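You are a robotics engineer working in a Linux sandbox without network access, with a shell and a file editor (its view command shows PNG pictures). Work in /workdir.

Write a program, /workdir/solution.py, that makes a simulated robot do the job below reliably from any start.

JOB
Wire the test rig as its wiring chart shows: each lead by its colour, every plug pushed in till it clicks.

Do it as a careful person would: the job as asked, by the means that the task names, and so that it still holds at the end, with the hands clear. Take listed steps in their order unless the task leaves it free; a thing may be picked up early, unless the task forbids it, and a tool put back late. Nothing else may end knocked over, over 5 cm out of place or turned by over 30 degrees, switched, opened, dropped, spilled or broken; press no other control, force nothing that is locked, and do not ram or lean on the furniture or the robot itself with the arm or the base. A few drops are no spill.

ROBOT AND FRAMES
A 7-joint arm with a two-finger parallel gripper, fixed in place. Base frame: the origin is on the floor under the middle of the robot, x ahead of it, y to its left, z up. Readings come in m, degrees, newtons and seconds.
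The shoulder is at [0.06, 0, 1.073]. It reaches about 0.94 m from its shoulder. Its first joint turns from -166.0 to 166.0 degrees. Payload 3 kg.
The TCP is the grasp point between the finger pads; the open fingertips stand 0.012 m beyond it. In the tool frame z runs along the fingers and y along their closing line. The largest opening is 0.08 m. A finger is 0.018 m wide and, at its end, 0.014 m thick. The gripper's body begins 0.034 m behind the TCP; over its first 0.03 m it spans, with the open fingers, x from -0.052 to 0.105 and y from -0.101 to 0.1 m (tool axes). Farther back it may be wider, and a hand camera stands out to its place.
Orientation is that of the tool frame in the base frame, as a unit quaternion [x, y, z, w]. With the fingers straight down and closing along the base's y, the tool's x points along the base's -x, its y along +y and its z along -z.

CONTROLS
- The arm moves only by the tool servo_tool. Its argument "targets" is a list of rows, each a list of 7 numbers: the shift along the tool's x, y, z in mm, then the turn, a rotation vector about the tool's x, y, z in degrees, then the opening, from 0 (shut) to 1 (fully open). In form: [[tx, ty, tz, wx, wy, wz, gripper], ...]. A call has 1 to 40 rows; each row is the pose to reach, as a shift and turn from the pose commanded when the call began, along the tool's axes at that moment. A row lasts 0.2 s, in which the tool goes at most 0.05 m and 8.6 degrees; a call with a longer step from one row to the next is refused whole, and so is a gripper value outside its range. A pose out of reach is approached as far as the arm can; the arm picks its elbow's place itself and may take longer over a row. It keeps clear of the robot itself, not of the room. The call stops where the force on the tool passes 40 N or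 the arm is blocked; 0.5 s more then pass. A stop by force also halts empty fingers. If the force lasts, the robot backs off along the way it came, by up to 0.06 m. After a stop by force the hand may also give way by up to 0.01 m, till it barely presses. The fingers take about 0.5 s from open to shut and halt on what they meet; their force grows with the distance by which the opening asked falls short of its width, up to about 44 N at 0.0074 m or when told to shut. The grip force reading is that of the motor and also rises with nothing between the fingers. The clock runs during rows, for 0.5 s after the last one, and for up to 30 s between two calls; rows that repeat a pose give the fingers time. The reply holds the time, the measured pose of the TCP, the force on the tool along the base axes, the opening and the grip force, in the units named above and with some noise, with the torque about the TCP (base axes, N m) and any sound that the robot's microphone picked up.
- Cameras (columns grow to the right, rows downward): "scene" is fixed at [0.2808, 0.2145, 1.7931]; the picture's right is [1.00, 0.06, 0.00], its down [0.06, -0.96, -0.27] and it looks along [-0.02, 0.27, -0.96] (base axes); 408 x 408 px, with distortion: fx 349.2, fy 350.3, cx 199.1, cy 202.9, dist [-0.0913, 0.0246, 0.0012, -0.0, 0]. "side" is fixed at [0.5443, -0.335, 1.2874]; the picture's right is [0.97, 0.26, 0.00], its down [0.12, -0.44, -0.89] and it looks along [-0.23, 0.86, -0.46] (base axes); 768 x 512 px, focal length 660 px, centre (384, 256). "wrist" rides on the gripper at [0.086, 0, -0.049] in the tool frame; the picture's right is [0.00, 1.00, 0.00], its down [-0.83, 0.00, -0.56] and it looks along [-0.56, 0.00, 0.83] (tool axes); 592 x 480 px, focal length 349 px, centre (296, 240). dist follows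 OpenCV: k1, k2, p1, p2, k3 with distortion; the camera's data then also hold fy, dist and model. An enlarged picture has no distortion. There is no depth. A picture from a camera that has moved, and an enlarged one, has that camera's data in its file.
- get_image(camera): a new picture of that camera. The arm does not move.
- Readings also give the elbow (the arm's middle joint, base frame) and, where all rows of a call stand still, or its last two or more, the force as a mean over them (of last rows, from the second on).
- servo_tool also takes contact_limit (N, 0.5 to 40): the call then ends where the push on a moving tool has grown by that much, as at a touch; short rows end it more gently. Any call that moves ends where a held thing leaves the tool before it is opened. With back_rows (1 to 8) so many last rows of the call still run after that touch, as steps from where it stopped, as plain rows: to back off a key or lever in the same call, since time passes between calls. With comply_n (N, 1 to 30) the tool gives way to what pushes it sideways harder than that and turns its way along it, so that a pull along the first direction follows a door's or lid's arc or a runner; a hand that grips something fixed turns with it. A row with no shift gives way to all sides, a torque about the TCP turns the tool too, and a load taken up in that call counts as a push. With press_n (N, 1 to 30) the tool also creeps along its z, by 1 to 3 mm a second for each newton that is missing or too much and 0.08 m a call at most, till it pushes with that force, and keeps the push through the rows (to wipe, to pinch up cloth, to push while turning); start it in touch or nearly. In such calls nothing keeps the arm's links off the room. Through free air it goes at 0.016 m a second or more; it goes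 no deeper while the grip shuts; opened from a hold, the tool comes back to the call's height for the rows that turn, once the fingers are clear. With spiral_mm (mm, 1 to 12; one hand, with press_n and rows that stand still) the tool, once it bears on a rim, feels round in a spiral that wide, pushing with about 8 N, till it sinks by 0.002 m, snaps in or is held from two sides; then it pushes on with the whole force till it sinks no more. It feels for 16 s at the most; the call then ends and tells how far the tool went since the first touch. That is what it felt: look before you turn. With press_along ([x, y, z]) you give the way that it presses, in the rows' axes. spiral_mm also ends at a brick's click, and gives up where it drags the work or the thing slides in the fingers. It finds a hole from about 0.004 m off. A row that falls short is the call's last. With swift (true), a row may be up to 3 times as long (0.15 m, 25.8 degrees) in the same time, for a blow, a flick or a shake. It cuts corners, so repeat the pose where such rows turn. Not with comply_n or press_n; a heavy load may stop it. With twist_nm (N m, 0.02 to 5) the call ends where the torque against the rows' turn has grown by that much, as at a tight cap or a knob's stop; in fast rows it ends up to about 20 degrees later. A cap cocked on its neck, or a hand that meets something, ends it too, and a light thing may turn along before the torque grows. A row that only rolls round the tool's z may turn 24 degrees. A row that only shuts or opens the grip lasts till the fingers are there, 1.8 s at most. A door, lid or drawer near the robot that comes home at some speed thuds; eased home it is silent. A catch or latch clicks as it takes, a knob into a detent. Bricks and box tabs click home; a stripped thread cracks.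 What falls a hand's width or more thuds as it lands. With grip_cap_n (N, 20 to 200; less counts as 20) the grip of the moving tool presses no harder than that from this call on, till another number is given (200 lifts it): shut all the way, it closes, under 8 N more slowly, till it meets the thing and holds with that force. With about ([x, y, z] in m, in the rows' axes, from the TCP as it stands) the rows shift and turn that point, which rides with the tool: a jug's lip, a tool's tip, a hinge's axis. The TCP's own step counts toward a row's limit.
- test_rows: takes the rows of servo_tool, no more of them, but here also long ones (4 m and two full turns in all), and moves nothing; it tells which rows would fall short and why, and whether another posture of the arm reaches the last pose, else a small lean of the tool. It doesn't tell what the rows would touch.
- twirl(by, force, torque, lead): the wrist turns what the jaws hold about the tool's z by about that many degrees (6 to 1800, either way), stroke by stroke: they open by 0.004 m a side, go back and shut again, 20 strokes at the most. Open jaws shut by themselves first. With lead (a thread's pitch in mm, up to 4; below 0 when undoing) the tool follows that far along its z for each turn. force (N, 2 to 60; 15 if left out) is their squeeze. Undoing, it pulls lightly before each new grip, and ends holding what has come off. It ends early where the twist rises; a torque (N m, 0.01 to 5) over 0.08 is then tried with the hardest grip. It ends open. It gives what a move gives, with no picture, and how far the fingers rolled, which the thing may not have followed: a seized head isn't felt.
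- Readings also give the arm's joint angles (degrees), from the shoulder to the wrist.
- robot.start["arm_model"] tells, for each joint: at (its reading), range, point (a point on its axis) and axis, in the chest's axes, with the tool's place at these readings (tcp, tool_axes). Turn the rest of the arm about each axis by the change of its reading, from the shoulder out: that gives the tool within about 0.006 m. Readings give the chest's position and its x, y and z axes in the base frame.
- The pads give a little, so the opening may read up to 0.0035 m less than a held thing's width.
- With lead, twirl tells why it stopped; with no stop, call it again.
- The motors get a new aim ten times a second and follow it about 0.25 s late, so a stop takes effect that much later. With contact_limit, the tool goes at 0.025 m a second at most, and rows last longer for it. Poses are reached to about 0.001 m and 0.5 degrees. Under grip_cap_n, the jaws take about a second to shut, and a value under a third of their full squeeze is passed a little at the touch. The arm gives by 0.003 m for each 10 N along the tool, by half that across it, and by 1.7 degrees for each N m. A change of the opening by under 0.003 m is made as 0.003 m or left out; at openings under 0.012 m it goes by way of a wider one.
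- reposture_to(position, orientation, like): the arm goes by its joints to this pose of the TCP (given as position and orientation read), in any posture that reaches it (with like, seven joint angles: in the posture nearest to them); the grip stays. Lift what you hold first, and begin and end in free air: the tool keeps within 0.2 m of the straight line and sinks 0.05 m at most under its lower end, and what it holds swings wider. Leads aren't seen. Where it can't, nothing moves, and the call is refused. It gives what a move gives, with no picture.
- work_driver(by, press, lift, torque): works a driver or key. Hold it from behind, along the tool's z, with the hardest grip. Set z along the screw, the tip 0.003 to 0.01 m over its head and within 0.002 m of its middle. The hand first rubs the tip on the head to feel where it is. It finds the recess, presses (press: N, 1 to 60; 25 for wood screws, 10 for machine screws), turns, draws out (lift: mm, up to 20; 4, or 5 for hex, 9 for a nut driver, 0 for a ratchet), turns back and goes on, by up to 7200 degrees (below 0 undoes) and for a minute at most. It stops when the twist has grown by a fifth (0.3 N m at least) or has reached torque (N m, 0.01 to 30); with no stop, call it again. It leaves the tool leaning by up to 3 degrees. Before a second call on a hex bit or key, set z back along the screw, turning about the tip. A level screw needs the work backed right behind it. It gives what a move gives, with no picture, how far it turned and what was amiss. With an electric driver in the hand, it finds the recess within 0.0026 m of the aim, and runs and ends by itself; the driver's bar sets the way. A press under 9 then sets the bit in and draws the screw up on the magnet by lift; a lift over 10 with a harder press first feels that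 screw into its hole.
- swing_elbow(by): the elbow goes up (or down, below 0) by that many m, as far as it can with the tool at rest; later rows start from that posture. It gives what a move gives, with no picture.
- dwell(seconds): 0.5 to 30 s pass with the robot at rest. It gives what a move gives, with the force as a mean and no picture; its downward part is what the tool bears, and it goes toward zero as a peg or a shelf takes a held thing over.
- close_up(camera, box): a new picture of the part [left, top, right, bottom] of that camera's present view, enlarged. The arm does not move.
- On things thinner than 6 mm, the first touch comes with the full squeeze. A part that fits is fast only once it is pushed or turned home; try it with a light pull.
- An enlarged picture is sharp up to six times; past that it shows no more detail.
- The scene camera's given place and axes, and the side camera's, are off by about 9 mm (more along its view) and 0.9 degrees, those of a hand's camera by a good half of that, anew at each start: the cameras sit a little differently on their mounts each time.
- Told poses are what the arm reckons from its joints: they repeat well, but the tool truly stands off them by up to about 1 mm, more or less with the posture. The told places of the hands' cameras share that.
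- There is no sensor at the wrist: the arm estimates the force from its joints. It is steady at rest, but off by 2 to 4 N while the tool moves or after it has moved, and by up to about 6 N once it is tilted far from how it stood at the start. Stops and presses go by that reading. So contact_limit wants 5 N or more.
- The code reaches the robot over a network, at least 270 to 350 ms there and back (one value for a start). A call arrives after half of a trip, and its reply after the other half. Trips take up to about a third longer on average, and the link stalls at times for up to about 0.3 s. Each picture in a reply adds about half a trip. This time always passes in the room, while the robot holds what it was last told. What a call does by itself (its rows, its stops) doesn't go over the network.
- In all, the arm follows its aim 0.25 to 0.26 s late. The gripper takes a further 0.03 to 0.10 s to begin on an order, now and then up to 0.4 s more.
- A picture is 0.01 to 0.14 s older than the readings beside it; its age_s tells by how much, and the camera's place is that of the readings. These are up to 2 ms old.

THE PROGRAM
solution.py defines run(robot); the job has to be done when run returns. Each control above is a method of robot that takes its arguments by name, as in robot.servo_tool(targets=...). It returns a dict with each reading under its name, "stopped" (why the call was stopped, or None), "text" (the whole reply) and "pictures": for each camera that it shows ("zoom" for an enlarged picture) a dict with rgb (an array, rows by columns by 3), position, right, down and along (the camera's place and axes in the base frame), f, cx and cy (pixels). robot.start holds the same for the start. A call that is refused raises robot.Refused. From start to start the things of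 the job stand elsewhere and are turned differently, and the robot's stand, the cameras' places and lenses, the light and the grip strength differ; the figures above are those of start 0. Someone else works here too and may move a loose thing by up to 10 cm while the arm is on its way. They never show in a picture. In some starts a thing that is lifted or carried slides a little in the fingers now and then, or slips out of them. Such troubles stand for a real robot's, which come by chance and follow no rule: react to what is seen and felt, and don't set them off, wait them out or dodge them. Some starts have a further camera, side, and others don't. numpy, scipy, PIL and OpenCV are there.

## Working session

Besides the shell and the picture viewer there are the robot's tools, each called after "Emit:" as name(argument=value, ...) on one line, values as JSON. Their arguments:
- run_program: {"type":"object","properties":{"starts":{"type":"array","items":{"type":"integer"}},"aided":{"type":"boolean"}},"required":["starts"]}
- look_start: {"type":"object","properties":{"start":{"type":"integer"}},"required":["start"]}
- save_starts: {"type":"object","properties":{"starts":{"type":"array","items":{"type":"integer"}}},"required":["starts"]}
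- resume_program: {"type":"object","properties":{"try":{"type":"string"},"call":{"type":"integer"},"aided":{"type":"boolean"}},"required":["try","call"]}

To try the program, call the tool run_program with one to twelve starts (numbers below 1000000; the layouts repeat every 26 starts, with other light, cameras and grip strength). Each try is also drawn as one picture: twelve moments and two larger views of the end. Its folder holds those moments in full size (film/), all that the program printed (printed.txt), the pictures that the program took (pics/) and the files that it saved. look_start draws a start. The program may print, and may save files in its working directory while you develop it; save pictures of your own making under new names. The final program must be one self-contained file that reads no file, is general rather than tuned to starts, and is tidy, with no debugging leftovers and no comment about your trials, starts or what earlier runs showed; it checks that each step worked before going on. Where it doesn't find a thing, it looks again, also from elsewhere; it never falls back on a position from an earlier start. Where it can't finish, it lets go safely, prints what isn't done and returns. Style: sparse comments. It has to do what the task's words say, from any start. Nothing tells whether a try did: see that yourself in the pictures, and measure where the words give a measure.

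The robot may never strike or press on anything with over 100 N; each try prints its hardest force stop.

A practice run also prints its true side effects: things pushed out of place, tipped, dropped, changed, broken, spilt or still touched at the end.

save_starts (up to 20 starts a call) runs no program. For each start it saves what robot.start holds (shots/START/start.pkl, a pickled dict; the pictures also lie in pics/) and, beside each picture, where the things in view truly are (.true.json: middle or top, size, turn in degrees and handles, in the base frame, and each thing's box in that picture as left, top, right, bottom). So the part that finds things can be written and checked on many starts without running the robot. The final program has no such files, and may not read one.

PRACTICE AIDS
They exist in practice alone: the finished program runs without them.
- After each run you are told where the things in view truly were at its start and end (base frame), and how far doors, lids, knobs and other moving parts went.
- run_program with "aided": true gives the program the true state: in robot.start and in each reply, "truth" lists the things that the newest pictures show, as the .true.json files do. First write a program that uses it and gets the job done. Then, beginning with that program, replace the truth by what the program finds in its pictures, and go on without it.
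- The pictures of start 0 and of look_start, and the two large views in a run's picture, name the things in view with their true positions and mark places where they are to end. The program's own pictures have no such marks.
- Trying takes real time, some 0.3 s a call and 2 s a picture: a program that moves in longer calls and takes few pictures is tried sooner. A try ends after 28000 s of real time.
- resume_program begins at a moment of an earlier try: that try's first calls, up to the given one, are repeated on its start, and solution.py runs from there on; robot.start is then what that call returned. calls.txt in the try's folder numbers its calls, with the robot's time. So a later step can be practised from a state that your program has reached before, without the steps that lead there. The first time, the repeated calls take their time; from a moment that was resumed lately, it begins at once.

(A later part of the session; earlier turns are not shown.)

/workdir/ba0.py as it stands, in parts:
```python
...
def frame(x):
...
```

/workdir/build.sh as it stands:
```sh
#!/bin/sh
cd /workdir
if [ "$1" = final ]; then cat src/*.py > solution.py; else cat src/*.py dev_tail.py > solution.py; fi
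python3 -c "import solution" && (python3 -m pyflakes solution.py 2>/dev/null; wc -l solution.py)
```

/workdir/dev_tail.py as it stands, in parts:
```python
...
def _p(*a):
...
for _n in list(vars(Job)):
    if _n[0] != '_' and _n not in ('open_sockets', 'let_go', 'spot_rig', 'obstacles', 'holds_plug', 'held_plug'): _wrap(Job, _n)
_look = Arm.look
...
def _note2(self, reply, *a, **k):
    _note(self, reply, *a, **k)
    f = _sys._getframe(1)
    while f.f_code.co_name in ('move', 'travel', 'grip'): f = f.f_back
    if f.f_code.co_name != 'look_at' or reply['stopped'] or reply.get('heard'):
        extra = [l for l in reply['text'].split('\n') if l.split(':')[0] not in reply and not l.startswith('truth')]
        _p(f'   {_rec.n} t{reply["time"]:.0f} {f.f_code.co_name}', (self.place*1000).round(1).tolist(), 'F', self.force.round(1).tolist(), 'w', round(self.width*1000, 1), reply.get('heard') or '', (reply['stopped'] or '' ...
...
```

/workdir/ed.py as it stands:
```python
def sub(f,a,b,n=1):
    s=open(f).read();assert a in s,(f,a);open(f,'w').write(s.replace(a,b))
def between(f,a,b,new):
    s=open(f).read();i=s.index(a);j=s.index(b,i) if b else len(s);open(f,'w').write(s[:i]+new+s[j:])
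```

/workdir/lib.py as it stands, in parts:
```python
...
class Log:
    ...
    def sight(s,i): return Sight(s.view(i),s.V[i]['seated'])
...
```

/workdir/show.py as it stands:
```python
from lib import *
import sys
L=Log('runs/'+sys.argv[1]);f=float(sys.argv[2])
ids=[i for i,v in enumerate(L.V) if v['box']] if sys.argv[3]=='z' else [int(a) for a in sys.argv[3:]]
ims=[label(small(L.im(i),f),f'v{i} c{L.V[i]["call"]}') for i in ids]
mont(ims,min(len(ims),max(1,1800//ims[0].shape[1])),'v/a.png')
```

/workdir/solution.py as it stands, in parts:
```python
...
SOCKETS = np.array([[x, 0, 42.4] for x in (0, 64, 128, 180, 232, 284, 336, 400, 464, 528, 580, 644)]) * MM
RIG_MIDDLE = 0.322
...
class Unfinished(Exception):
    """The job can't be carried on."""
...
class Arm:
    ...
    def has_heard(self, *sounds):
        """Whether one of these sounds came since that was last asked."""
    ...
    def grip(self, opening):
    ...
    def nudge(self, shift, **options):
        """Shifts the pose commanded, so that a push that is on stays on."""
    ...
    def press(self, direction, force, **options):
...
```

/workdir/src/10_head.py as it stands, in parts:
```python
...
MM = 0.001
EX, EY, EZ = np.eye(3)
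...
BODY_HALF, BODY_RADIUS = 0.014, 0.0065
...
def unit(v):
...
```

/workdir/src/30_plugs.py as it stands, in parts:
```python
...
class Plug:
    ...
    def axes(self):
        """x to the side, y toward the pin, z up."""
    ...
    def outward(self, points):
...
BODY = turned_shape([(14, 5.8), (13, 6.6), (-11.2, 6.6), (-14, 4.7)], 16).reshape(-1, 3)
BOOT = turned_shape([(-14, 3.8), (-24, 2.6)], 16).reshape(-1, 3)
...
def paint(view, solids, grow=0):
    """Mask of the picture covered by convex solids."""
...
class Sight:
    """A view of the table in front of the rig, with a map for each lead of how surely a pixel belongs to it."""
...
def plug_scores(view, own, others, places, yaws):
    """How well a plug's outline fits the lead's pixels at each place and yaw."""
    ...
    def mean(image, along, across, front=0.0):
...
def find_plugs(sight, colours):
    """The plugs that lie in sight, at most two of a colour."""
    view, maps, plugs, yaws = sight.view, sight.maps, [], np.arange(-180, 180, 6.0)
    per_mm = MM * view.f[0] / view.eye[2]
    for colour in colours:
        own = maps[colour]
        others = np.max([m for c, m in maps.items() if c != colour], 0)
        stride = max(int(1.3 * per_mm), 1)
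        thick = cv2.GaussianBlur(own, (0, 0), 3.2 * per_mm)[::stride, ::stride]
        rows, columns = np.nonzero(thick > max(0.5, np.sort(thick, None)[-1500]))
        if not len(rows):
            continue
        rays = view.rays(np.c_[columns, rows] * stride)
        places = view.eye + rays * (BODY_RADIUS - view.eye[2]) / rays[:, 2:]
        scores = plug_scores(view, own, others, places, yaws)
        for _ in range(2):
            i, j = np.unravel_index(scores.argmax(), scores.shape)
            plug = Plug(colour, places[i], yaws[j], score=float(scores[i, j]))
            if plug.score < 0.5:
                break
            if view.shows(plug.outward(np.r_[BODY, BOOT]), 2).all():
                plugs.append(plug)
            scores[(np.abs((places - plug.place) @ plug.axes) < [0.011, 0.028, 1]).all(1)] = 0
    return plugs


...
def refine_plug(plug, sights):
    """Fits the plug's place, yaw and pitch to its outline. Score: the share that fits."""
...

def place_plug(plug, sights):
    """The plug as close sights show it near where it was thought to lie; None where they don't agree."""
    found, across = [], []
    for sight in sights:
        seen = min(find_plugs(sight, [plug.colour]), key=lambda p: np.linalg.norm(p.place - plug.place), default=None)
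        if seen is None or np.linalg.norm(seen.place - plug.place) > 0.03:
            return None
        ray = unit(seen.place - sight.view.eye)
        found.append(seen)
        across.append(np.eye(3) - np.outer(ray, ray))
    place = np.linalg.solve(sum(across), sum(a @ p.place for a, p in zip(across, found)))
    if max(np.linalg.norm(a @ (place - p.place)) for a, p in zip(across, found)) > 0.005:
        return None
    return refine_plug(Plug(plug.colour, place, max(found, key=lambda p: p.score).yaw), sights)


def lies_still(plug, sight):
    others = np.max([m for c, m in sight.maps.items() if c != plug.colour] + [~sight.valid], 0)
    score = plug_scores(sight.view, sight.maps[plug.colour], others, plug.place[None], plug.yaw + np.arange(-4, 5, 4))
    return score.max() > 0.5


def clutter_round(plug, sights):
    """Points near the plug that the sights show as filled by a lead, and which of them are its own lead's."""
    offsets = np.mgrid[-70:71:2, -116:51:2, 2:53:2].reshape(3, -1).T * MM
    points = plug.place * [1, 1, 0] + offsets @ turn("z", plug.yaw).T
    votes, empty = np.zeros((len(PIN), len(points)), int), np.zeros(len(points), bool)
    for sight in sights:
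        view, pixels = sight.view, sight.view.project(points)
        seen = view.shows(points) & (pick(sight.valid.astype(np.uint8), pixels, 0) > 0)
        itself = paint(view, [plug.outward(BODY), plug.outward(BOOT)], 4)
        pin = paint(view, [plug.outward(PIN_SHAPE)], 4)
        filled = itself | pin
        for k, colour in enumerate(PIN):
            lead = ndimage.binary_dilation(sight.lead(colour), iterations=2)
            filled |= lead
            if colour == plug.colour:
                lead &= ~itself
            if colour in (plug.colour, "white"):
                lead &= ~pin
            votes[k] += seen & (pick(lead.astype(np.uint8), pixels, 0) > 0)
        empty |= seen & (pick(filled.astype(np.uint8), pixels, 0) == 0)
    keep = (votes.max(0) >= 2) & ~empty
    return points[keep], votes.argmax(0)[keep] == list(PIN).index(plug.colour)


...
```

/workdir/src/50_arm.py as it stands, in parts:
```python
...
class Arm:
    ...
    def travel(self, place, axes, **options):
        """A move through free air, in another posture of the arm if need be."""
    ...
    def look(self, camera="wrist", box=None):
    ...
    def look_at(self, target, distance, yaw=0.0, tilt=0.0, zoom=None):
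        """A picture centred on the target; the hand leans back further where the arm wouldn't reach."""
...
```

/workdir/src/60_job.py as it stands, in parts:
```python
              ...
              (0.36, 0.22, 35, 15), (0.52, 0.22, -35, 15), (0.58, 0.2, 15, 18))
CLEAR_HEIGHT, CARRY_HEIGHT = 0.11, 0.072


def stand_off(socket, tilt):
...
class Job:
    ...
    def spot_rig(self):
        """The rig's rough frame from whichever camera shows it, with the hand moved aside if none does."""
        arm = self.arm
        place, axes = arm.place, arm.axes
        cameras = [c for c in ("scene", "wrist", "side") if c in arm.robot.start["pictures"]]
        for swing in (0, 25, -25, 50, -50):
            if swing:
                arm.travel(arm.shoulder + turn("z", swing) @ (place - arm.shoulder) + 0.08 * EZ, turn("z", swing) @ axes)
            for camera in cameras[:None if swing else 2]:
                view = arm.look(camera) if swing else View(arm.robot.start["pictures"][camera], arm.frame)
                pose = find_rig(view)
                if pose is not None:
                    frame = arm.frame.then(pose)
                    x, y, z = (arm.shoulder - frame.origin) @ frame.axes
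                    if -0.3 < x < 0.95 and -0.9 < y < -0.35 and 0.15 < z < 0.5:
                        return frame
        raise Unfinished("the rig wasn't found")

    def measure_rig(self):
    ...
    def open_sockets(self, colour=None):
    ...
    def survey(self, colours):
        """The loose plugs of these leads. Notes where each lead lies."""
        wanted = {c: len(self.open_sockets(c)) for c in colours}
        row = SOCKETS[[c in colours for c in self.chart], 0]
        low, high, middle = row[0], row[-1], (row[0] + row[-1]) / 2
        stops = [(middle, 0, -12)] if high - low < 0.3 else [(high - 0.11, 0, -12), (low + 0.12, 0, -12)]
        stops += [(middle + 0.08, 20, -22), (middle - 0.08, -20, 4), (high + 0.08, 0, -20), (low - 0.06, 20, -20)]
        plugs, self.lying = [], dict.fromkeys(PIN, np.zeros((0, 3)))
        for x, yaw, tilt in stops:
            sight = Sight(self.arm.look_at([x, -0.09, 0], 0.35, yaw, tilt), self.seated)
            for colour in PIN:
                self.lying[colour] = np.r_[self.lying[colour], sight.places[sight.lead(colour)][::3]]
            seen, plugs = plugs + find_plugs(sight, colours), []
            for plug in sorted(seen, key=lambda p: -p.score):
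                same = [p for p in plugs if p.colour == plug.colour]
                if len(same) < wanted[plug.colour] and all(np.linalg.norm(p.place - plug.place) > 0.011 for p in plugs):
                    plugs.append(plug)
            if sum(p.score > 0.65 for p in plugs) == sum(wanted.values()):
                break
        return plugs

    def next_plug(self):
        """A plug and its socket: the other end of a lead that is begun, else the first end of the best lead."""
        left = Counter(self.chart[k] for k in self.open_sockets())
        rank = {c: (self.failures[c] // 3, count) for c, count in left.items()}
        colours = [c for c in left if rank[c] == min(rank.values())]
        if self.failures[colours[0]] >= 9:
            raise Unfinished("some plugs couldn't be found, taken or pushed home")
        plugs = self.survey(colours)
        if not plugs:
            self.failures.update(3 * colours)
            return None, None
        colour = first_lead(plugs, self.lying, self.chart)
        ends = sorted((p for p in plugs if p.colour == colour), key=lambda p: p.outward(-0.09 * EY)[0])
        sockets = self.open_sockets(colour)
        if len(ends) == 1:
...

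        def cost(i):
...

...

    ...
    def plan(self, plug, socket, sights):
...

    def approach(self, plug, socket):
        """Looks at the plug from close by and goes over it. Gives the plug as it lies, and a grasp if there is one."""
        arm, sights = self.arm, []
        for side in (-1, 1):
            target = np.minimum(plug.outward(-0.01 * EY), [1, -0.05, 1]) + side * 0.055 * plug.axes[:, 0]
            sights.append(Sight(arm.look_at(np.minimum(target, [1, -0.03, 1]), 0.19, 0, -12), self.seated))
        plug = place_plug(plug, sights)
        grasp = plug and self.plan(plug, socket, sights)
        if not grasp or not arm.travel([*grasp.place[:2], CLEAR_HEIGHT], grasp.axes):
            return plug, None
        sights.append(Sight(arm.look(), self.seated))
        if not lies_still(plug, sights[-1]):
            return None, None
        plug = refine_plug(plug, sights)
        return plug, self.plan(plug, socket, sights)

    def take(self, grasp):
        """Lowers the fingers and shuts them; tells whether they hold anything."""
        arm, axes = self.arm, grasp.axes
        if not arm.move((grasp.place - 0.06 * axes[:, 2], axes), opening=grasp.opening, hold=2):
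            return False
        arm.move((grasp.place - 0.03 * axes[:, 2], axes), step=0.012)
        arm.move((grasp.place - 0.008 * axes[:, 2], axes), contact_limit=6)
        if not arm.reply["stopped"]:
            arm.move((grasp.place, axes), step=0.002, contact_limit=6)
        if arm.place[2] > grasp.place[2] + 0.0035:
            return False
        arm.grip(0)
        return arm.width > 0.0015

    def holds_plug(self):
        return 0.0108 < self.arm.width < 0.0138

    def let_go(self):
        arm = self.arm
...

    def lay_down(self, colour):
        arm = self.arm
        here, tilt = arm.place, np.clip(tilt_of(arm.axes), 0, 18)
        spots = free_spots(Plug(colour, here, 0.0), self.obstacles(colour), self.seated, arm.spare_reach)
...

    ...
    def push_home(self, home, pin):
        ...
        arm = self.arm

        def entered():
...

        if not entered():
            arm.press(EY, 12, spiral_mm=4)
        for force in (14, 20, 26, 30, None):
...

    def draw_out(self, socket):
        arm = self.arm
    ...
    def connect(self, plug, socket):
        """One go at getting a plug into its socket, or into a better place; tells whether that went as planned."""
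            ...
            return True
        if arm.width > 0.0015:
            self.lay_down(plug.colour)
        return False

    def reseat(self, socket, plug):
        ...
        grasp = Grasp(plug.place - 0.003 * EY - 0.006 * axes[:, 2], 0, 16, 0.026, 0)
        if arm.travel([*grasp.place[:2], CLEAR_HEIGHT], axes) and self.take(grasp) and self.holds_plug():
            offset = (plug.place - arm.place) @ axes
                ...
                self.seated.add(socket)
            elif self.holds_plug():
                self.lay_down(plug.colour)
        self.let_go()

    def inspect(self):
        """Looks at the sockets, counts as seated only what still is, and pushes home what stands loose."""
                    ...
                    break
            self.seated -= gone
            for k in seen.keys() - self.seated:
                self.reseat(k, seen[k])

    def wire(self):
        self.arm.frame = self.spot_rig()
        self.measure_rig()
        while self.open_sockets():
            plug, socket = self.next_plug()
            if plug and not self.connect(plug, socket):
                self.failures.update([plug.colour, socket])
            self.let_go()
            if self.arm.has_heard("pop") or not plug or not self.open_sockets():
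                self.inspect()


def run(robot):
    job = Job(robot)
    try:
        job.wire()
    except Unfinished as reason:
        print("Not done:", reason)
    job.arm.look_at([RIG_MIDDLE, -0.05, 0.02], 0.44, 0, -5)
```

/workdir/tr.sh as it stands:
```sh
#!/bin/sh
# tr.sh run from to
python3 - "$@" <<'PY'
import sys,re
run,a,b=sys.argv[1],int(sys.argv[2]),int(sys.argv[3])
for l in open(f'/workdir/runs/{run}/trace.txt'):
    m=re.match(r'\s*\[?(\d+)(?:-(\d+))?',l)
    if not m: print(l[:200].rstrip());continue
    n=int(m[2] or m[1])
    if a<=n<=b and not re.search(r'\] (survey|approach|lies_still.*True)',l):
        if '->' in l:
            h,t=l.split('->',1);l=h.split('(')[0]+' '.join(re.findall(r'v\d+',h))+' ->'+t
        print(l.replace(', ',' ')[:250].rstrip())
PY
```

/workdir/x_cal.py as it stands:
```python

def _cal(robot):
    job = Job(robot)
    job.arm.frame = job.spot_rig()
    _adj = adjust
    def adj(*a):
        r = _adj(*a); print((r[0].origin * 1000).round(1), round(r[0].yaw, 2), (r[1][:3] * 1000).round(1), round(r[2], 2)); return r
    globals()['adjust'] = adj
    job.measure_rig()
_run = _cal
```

View /workdir/v/a.png

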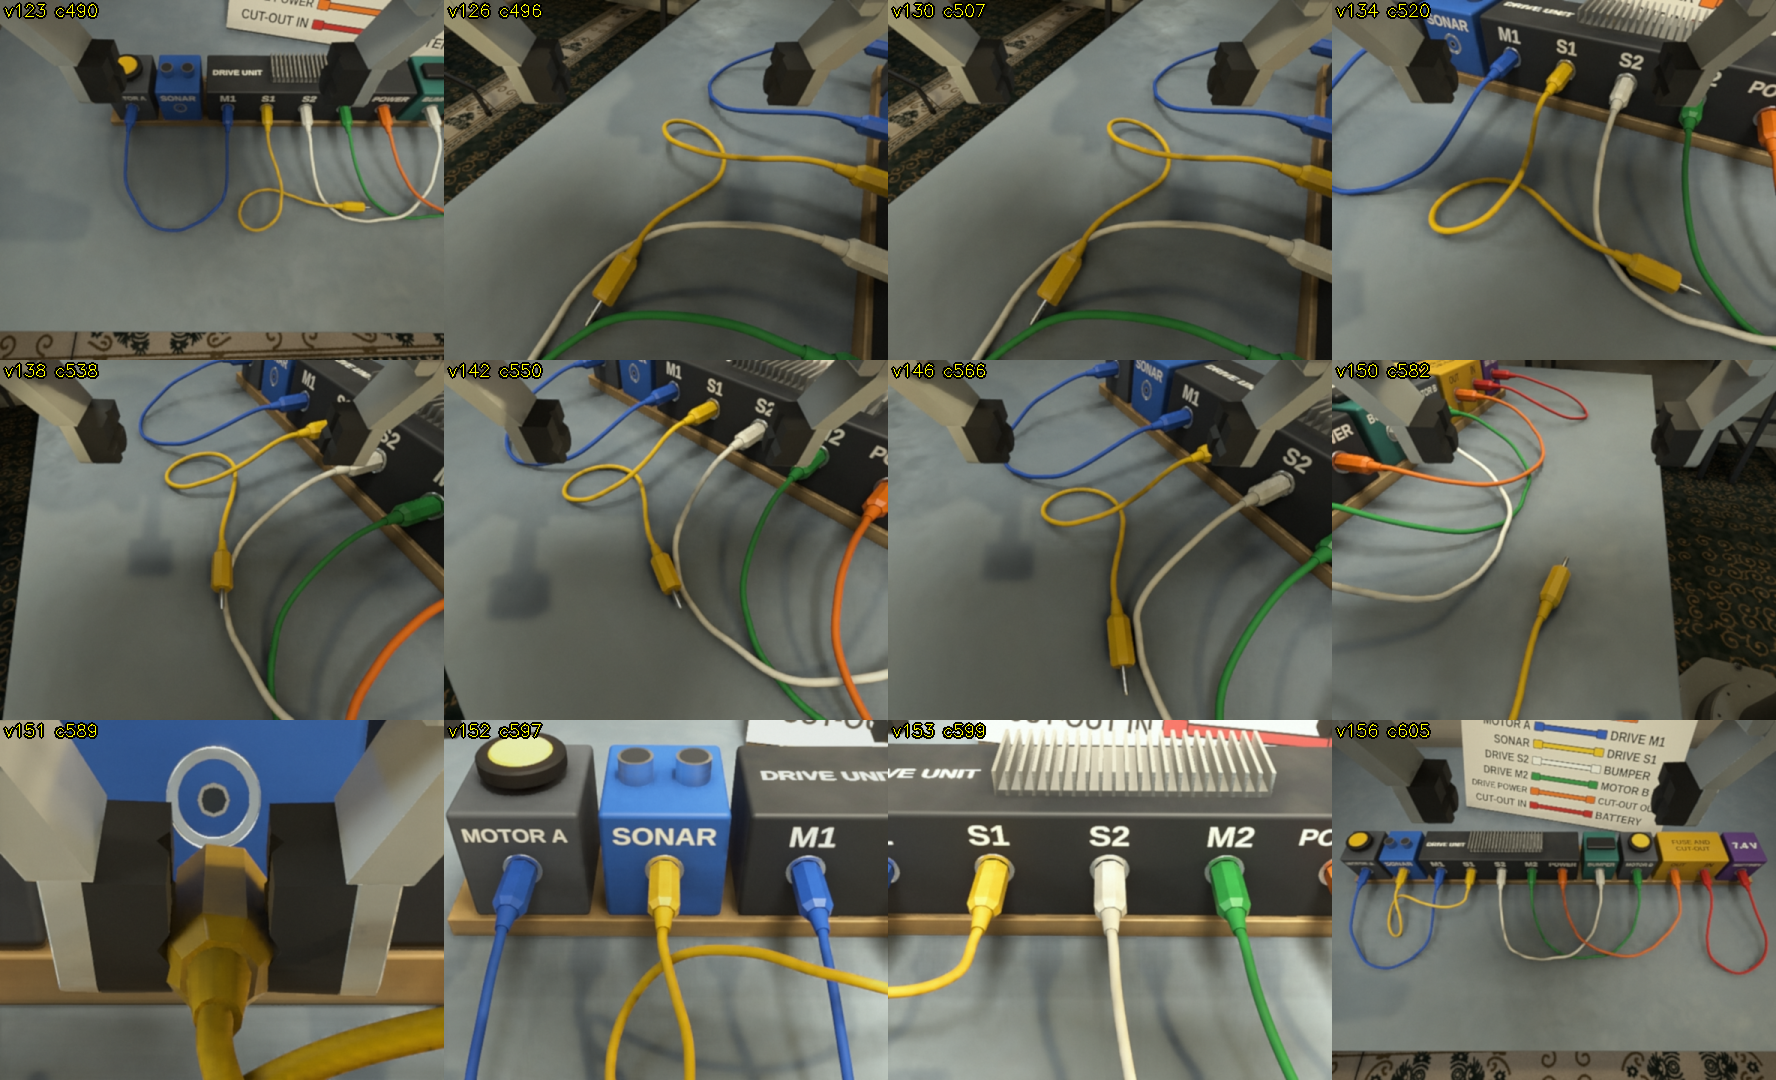

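```bash
cd /workdir; ./tr.sh 013_start18 200 226 | cut -c1-200;./tr.sh 013_start18 550 580 | cut -c1-200
```

```text
[198-206] next_plug  -> (<green [380.1 -116.0 6.5] yaw -42.0 pitch 0.0 s 0.82> 8)
[210-210] place_plug v57 v58 -> None
[206-210] connect  -> False
[210-218] next_plug  -> (<green [380.2 -115.2 6.5] yaw -36.0 pitch 0.0 s 0.86> 8)
[222-222] place_plug v63 v64 -> None
[218-222] connect  -> False
[222-226] next_plug  -> (<orange [558.5 -96.1 6.5] yaw 0.0 pitch 0.0 s 1.00> 9)
[545-553] next_plug  -> (<green [378.1 -116.0 6.5] yaw -36.0 pitch 0.0 s 0.72> 8)
[557-557] place_plug v148 v149 -> None
[553-557] connect  -> False
[557-565] next_plug  -> (<green [380.2 -114.5 6.5] yaw -36.0 pitch 0.0 s 0.74> 8)
[569-569] place_plug v154 v155 -> None
[565-569] connect  -> False
[569-577] next_plug  -> (<green [380.0 -116.6 6.5] yaw -42.0 pitch 0.0 s 0.73> 8)
```

```bash
cd /workdir && python3 show.py 013_start18 1 56 57 58 147 148 149; python3 - <<'E'
from lib import *
L=Log('runs/013_start18')
for i in (53,54,55,56,57,58,148,149):
    print(i,[( (p.place*1000).round(), p.yaw, round(p.score,2)) for p in find_plugs(L.sight(i),['green'])])
E
```

```text
53 [(array([ 382., -114.,    7.]), np.float64(-36.0), 0.55)]
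54 [(array([ 386., -109.,    7.]), np.float64(-36.0), 0.58)]
55 []
56 [(array([ 380., -116.,    7.]), np.float64(-42.0), 0.82)]
57 []
58 [(array([ 380., -116.,    7.]), np.float64(-42.0), 0.89)]
148 []
149 [(array([ 382., -114.,    7.]), np.float64(-42.0), 0.76)]
```

View /workdir/v/a.png

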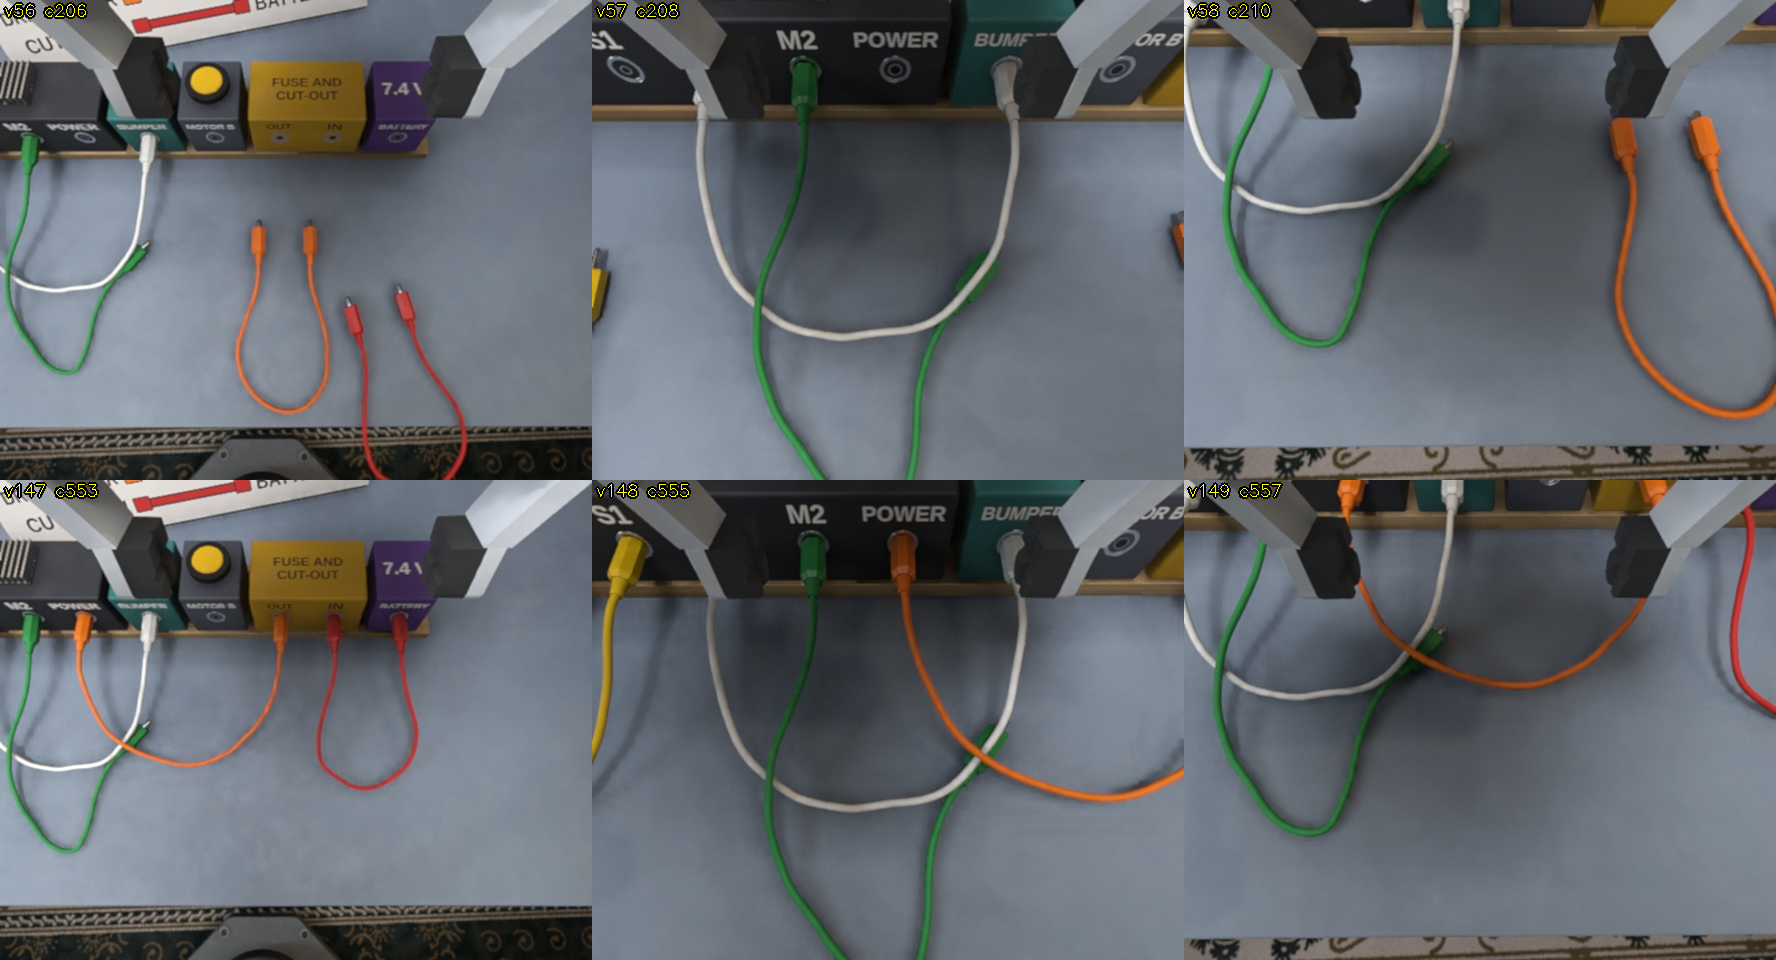

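```bash
cd /workdir && cat > t7.py <<'E'
from lib import *
L=Log('runs/013_start18')
def best(sight,colour,dil):
    view,maps,yaws=sight.view,sight.maps,np.arange(-180,180,6.)
    per_mm = MM * view.f[0] / view.eye[2]
    own=maps[colour];others=np.max([m for c,m in maps.items() if c!=colour],0)
    if dil: others=cv2.dilate(others,np.ones((dil,dil),np.uint8))
    stride=max(int(1.3*per_mm),1)
    b=lambda m: cv2.GaussianBlur(m,(0,0),3.2*per_mm)[::stride,::stride]
    thick=b(own)/np.maximum(1-b(others*(1-own)),0.45)
    rows,columns=np.nonzero(thick>max(0.5,np.sort(thick,None)[-1500]))
    if not len(rows): return None
    rays=view.rays(np.c_[columns,rows]*stride)
    places=view.eye+rays*(BODY_RADIUS-view.eye[2])/rays[:,2:]
    s=plug_scores(view,own,others,places,yaws);i,j=np.unravel_index(s.argmax(),s.shape)
    return len(rows),(places[i,:2]*1000).round().tolist(),float(yaws[j]),round(float(s[i,j]),2)
for i in (53,54,55,56,57,58,144,145,146,147,148,149):
    s=L.sight(i)
    print(i,best(s,'green',0),best(s,'green',3),'| white',best(s,'white',3),'| orange',best(s,'orange',3) if i>100 else '')
E
python3 t7.py
```

```text
53 (477, [381.0, -114.0], -36.0, 0.57) (600, [379.0, -115.0], -36.0, 0.64) | white (1053, [384.0, -109.0], 162.0, 0.69) | orange 
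54 (550, [386.0, -109.0], -36.0, 0.58) (666, [379.0, -115.0], -36.0, 0.66) | white (936, [379.0, -113.0], -42.0, 0.68) | orange 
55 (68, [382.0, -111.0], 138.0, 0.51) (257, [380.0, -114.0], -42.0, 0.62) | white (259, [384.0, -113.0], 150.0, 0.66) | orange 
56 (1357, [380.0, -116.0], -42.0, 0.82) (1474, [380.0, -114.0], -36.0, 0.86) | white (539, [373.0, -120.0], -48.0, 0.67) | orange 
57 (954, [380.0, -113.0], -42.0, 0.7) (1007, [379.0, -117.0], -36.0, 0.75) | white (603, [385.0, -112.0], 156.0, 0.67) | orange 
58 (612, [380.0, -116.0], -42.0, 0.89) (671, [380.0, -116.0], -42.0, 0.92) | white (228, [375.0, -118.0], 156.0, 0.7) | orange 
144 (410, [381.0, -114.0], -36.0, 0.48) (558, [381.0, -114.0], -42.0, 0.57) | white (1049, [384.0, -109.0], 162.0, 0.69) | orange (790, [378.0, -122.0], -138.0, 0.63)
145 (465, [382.0, -115.0], -42.0, 0.55) (577, [379.0, -115.0], -36.0, 0.63) | white (960, [379.0, -112.0], -42.0, 0.65) | orange (643, [366.0, -120.0], -138.0, 0.59)
146 (27, [333.0, -221.0], 156.0, 0.24) (121, [267.0, -125.0], 6.0, 0.51) | white (178, [378.0, -120.0], -54.0, 0.59) | orange (138, [383.0, -117.0], -150.0, 0.6)
147 (1290, [378.0, -116.0], -36.0, 0.72) (1421, [378.0, -116.0], -36.0, 0.79) | white (595, [377.0, -113.0], -42.0, 0.65) | orange (592, [371.0, -124.0], 72.0, 0.64)
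148 (897, [381.0, -112.0], -36.0, 0.6) (983, [381.0, -112.0], -36.0, 0.65) | white (559, [386.0, -112.0], 156.0, 0.65) | orange (574, [373.0, -115.0], -150.0, 0.61)
149 (663, [381.0, -115.0], -42.0, 0.77) (739, [382.0, -114.0], -42.0, 0.81) | white (177, [380.0, -108.0], -42.0, 0.63) | orange (191, [375.0, -118.0], 66.0, 0.66)
```

```bash
cd /workdir && python3 - <<'E'
from ed import *
p='src/30_plugs.py';f='src/60_job.py'
sub(p,'''        thick = cv2.GaussianBlur(own, (0, 0), 3.2 * per_mm)[::stride, ::stride]
''','''        shown, hidden = (cv2.GaussianBlur(m, (0, 0), 3.2 * per_mm) for m in (own, others * (1 - own)))
        thick = (shown / np.maximum(1 - hidden, 0.45))[::stride, ::stride]
''')
between(p,'def place_plug(','def clutter_round(','''def place_plug(plug, sights):
    """The plug as close sights show it near where it was thought to lie; None if it isn't there."""
    def gap(seen):
        return np.linalg.norm(seen.place - plug.place)

    found = [(min(find_plugs(s, [plug.colour]), key=gap, default=None), s.view.eye) for s in sights]
    found = [(seen, unit(seen.place - eye)) for seen, eye in found if seen and gap(seen) < 0.03]
    if not found:
        return None
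    best = max((seen for seen, _ in found), key=lambda p: p.score)
    if len(found) > 1:
        lines = [(np.eye(3) - np.outer(ray, ray), seen.place) for seen, ray in found]
        place = np.linalg.solve(sum(a for a, _ in lines), sum(a @ p for a, p in lines))
        if max(np.linalg.norm(a @ (place - p)) for a, p in lines) < 0.005:
            best = replace(best, place=place)
    return refine_plug(best, sights)


def lies_still(plug, sight):
    """Whether no bare table shows where the plug should be."""
    covered = ndimage.binary_dilation(np.any([m > 0.4 for m in sight.maps.values()] + [~sight.valid], 0), iterations=2)
    outline = paint(sight.view, [plug.outward(BODY), plug.outward(BOOT)])
    return np.sum(covered & outline) >= 0.75 * outline.sum()


''')
sub(f,'p.score > 0.65','p.score > 0.8')
between(f,'    def approach(','    def take(','''    def approach(self, plug, socket):
        """Looks at the plug from close by and goes over it. Gives the plug as it lies, and a grasp if there is one."""
        arm, sights = self.arm, []
        aside = (0.055 + 0.015 * (self.failures[socket] % 3)) * plug.axes[:, 0]
        for side in (-1, 1):
            target = np.minimum(plug.outward(-0.01 * EY), [1, -0.05, 1]) + side * aside
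            sights.append(Sight(arm.look_at(np.minimum(target, [1, -0.03, 1]), 0.19, 0, -12), self.seated))
        plug = place_plug(plug, sights)
        first = plug and self.plan(plug, socket, sights)
        if not first or not self.hover(first):
            return plug, None
        sights.append(Sight(arm.look(), self.seated))
        if not lies_still(plug, sights[-1]):
            return plug, None
        plug = refine_plug(plug, sights)
        grasp = self.plan(plug, socket, sights)
        if grasp and abs(grasp.yaw - first.yaw) > 25 and not self.hover(grasp):
            return plug, None
        return plug, grasp

    def hover(self, grasp):
        if self.arm.travel([*grasp.place[:2], CLEAR_HEIGHT], grasp.axes):
            return True
        self.tried.append(grasp)
        return False

''')
sub(f,'''        if arm.travel([*grasp.place[:2], CLEAR_HEIGHT], axes) and self.take(grasp) and self.holds_plug():''','''        if self.hover(grasp) and self.take(grasp) and self.holds_plug():''')
E
./build.sh
cat > t8.py <<'E'
from lib import *
import sys
bad=0;n=0;cov=[]
for r in sorted(glob.glob('runs/013_*'))[:3]+['runs/011_start2','runs/011_start10']:
    L=Log(r)
    for e in L.ev:
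        if e[0]=='place_plug' and e[3]:
            p=place_plug(Plug(**e[2][0][1]),[L.sight(i[1]) for i in e[2][1]]);o=Plug(**e[3][1]);n+=1
            if p is None or np.linalg.norm(p.place-o.place)>0.0015: print(r,e[1],e[2][1],p,o)
        if e[0]=='lies_still':
            plug=Plug(**e[2][0][1]);sight=L.sight(e[2][1][1])
            covered = ndimage.binary_dilation(np.any([m > 0.4 for m in sight.maps.values()] + [~sight.valid], 0), iterations=2)
            outline = paint(sight.view, [plug.outward(BODY), plug.outward(BOOT)])
            cov.append((round(float(covered[outline].mean()),2),plug.colour,r[5:],e[2][1][1]))
print(n,sorted(cov)[:10])
E
time python3 t8.py
```

```text
1380 solution.py
114 [(0.83, 'white', '013_start14', 40), (0.91, 'white', '011_start10', 65), (0.93, 'blue', '011_start2', 83), (0.94, 'white', '011_start2', 92), (0.94, 'white', '013_start14', 35), (0.95, 'white', '011_start2', 88), (0.95, 'white', '011_start2', 100), (0.95, 'white', '011_start2', 104), (0.95, 'white', '011_start2', 108), (0.95, 'white', '013_start14', 45)]
real	2m9.421s
user	1m49.129s
sys	0m15.670s
```

```bash
cd /workdir && ./tr.sh 013_start2 515 600 | grep "next_plug\|plan\|stopped\|False" | cut -c1-160; echo; ./tr.sh 013_start23 280 330 | grep "next_plug\|plan\|stopped\|False\|DROP" | cut -c1-160;./tr.sh 013_start23 490 540 | grep "next_plug\|plan\|stopped\|False\|DROP" | cut -c1-160
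```

```text
[516-516] plan v131 v132 v133 -> <G [385.4 -159.9 12.9] yaw 25 tilt 4 open 16 TOW ([484.8 -158.5 13.6] 40.78) cost 1.73>
[524-526] next_plug  -> (<green [435.4 -81.9 6.5] yaw 18.0 pitch 0.0 s 1.00> 8)
[530-530] plan v135 v136 -> <G [435.7 -84.4 14.6] yaw 19 tilt 12 open 26  cost 0.12>
[532-532] plan v135 v136 v137 -> <G [435.6 -84.3 14.6] yaw 19 tilt 12 open 26  cost 0.10>
[545-547] next_plug  -> (<green [342.2 -106.3 6.5] yaw 48.0 pitch 0.0 s 1.00> 5)
[551-551] plan v140 v141 -> <G [407.3 -165.4 12.9] yaw 48 tilt 4 open 16 TOW ([302.2 -177.7 13.6] 3.407) cost 1.27>
[553-553] plan v140 v141 v142 -> <G [417.5 -174.6 12.9] yaw 48 tilt 4 open 16 TOW ([302.5 -191.5 13.6] 3.064) cost 1.42>
[561-563] next_plug  -> (<green [329.1 -155.9 6.5] yaw 54.0 pitch 0.0 s 1.00> 5)
[567-567] plan v144 v145 -> <G [334.4 -160.8 14.6] yaw 10 tilt 12 open 26  cost 2.21>
[569-569] plan v144 v145 v146 -> <G [358.7 -178.8 12.9] yaw 51 tilt 4 open 16 TOW ([284.7 -233.2 13.6] 1.344) cost 0.57>
[563-575] connect  -> False
[577-579] next_plug  -> (<green [323.2 -160.2 6.5] yaw 12.0 pitch 0.0 s 1.00> 5)
[583-583] plan v148 v149 -> <G [325.2 -167.2 15.4] yaw 12 tilt 21 open 26  cost 0.83>
[585-585] plan v148 v149 v150 -> <G [325.0 -165.7 14.6] yaw 12 tilt 12 open 26  cost 0.38>

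[281-281] plan v72 v73 -> <G [565.4 -61.4 24.0] yaw 7 tilt 4 open 16 TOW ([592.7 -82.4 13.6] 0) cost 0.56>
[283-283] plan v72 v73 v74 -> <G [565.3 -61.3 24.1] yaw 7 tilt 4 open 16 TOW ([592.6 -82.4 13.6] 0) cost 0.50>
[291-293] next_plug  -> (<red [591.1 -53.1 6.5] yaw -18.0 pitch 0.0 s 1.00> 10)
[297-297] plan v76 v77 -> <G [589.3 -61.8 14.9] yaw -15 tilt 6 open 26  cost 1.02>
[299-299] plan v76 v77 v78 -> <G [589.3 -61.7 15.0] yaw -15 tilt 6 open 26  cost 1.03>
    307 DROP 3.62
[304-307] carry  -> False
[293-307] connect  -> False
[309-311] next_plug  -> (<red [581.9 -42.7 6.5] yaw -12.0 pitch 0.0 s 0.98> 10)
[315-315] plan v80 v81 -> <G [579.8 -67.3 24.8] yaw -5 tilt 4 open 16 TOW ([596.8 -82.2 13.6] 0) cost 0.53>
[317-317] plan v80 v81 v82 -> <G [579.8 -67.2 24.8] yaw -5 tilt 4 open 16 TOW ([596.6 -82.2 13.6] 0) cost 0.53>
[311-323] connect  -> False
[325-327] next_plug  -> (<yellow [179.0 -108.6 6.5] yaw 0.0 pitch 0.0 s 1.00> 3)
    490 DROP 2.66
[487-490] carry  -> False
[476-490] connect  -> False
[492-494] next_plug  -> (<blue [15.3 -74.4 6.5] yaw 30.0 pitch 0.0 s 0.96> 0)
[498-498] plan v123 v124 -> <G [17.5 -77.2 14.6] yaw 27 tilt 12 open 26  cost 0.03>
[500-500] plan v123 v124 v125 -> <G [14.7 -78.6 14.6] yaw 27 tilt 12 open 22  cost 0.28>
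[513-515] next_plug  -> (<red [596.1 -51.5 6.5] yaw -18.0 pitch 0.0 s 1.00> 10)
[519-519] plan v128 v129 -> <G [592.2 -55.3 14.6] yaw -15 tilt 12 open 22  cost 1.11>
[521-521] plan v128 v129 v130 -> <G [592.0 -55.2 14.6] yaw -14 tilt 12 open 22  cost 1.11>
```

```bash
cd /workdir && python3 - <<'E'
from ed import *
p='src/30_plugs.py';f='src/60_job.py'
sub(p,'''    if len(found) > 1:
        lines = [(np.eye(3) - np.outer(ray, ray), seen.place) for seen, ray in found]
        place = np.linalg.solve(sum(a for a, _ in lines), sum(a @ p for a, p in lines))
        if max(np.linalg.norm(a @ (place - p)) for a, p in lines) < 0.005:
            best = replace(best, place=place)
''','''    lines = [(np.eye(3) - 0.999 * np.outer(ray, ray), seen.place) for seen, ray in found]
    crossing = np.linalg.solve(sum(a for a, _ in lines), sum(a @ p for a, p in lines))
    if max(np.linalg.norm(a @ (crossing - p)) for a, p in lines) < 0.005:
        best = replace(best, place=crossing)
''')
sub(f,'''        rank = {c: (self.failures[c] // 3, count) for c, count in left.items()}''','''        rank = {c: (self.failures[c] // PATIENCE, count) for c, count in left.items()}''')
sub(f,'self.failures[colours[0]] >= 9','self.failures[colours[0]] >= 3 * PATIENCE')
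sub(f,'''CLEAR_HEIGHT, CARRY_HEIGHT = 0.11, 0.072
''','''CLEAR_HEIGHT, CARRY_HEIGHT = 0.11, 0.072
PATIENCE = 5  # failed goes at a lead before the others have their turn
''')
between(f,'        if not entered():\n            arm.press(EY, 12','    def draw_out(','''        if self.holds_plug() and not entered():
            arm.press(EY, 12, spiral_mm=4)
        for force in (14, 20, 26, 30, None):
            if arm.has_heard("snap", "click"):
                return True
            if not self.holds_plug() or (force != 14 and not entered()):
                break
            if force:
                arm.press(EY, force)
            else:
                arm.nudge(0.001 * EY, step=0.0003, hold=3)
        return arm.has_heard("snap", "click")

''')
sub(f,'''            self.seated -= gone
''','''            self.seated -= gone
            self.failures.update(self.chart[k] for k in gone)
''')
sub(f,'''    def lay_down(self, colour):
        arm = self.arm
''','''    def lay_down(self, colour=None):
        """Brings whatever the fingers hold down to a free place on the table."""
        arm = self.arm
        if not self.holds_anything():
            return
''')
sub(f,'''        arm.grip(0)
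        return arm.width > 0.0015

''','''        arm.grip(0)
        return self.holds_anything()

    def holds_anything(self):
        return self.arm.opening == 0 and self.arm.width > 0.001

''')
sub(f,'''        if arm.width > 0.0015:
            self.lay_down(plug.colour)
''','''        self.lay_down(plug.colour)
''')
sub(f,'''            elif self.holds_plug():
                self.lay_down(plug.colour)
''','''            else:
                self.lay_down(plug.colour)
''')
between(f,'    def wire(self):',None,'''    def wire(self):
        self.measure_rig()
        while self.open_sockets():
            plug, socket = self.next_plug()
            if plug and not self.connect(plug, socket):
                self.failures.update([plug.colour, socket])
            self.let_go()
            if self.arm.has_heard("pop") or not plug or not self.open_sockets():
                self.inspect()

    def withdraw(self):
        self.lay_down()
        self.let_go()
        self.arm.look_at([RIG_MIDDLE, -0.05, 0.02], 0.44, 0, -5)

    def undone(self):
        if not self.chart:
            return "no lead is plugged in"
        return "still open: " + ", ".join(f"socket {k + 1} from the left ({self.chart[k]})" for k in self.open_sockets())


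def run(robot):
    job = Job(robot)
    if not job.spot_rig():
        print("Not done: the rig wasn't found;", job.undone())
        return
    try:
        job.wire()
    except (Unfinished, robot.Refused) as reason:
        print(f"Not done: {reason};", job.undone())
    job.withdraw()
''')
sub(f,'''        """The rig's rough frame from whichever camera shows it, with the hand moved aside if none does."""''','''        """Takes the rig's rough frame from whichever camera shows it, with the hand moved aside if none does."""''')
sub(f,'''                        return frame
        raise Unfinished("the rig wasn't found")
''','''                        arm.frame = frame
                        return True
        return False
''')
sub('dev_tail.py',"'holds_plug', ","'holds_plug', 'holds_anything', 'hover', 'undone', ")
sub('dev_tail.py',"('move', 'travel', 'grip')","('move', 'travel', 'grip', 'hover')")
sub('x_cal.py','job.arm.frame = job.spot_rig()','job.spot_rig()')
E
cat resume.py; ./build.sh
cat > x_seat.py <<'E'

_ph = Job.push_home
_once = set()
def _ph2(self, home, pin):
    k = int(np.abs(SOCKETS[:, 0] - home[0]).argmin())
    if k in (3, 6, 11) and k not in _once:
        _once.add(k); _p('   ', _rec.n, 'HALF', k)
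        if k != 11: self.arm.press(EY, 4)
        return True
    return _ph(self, home, pin)
Job.push_home = _ph2
_rs = ring_shift
def ring_shift(view, socket, *a):
    shift, score = _rs(view, socket, *a)
    k = int(np.abs(SOCKETS[:, 0] - socket[0]).argmin())
    off = {0: (3.5, 0, 0), 1: (0, 0, -4), 5: (-3, 0, 3), 7: (8, 0, 0), 9: (0, 0, 7)}
    if not a and k in off and k not in _once:
        _once.add(k); _p('   ', _rec.n, 'OFF', off[k]); shift = shift + np.array(off[k]) * MM
    if not a and k == 4 and k not in _once:
        _once.add(k); _p('   ', _rec.n, 'DROP'); _job.arm.grip(0.02); _job.arm.grip(0)
    return shift, score
_fr = find_rig
_cnt = [0]
def find_rig(view):
    _cnt[0] += 1
    r = _fr(view); _p('   ', _rec.n, 'find_rig', _cnt[0], r)
    return None if _cnt[0] <= 9 and _job.arm.frame.yaw == 0 else r
E
cat x_seat.py >> solution.py
```

```text
# resume.py run call [extra.py]: builds solution.py so that it carries on from that call
import sys,pickle,os,numpy as np
run,call=sys.argv[1],int(sys.argv[2])
os.system('./build.sh')
V=pickle.load(open(f'runs/{run}/log.pkl','rb'))['views']
v=([v for v in V if v['call']>call] or V[-1:])[0]
s=f'''
def _init3(self, robot):
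    robot.start.setdefault('arm_model', {{'point': [[0.06, 0, 0]]}}); robot.n = {call}
    robot.start['pictures'] = robot.r.get_image(camera='wrist')['pictures']; robot.n += 1
    _init2(self, robot)
    self.arm.frame = Frame(np.array({v['origin'].tolist()}), {float(v['yaw'])}); self.arm.mount = np.array({v['mount'].tolist()})
    self.seated = set({sorted(v['seated'])})
    self.chart = 'blue yellow blue yellow white green orange white green orange red red'.split()
Job.__init__ = _init3
Job.spot_rig = lambda self: self.arm.frame
Job.measure_rig = lambda self: None
'''
open('solution.py','a').write(s+(open(sys.argv[3]).read() if len(sys.argv)>3 else ''))
1399 solution.py
```

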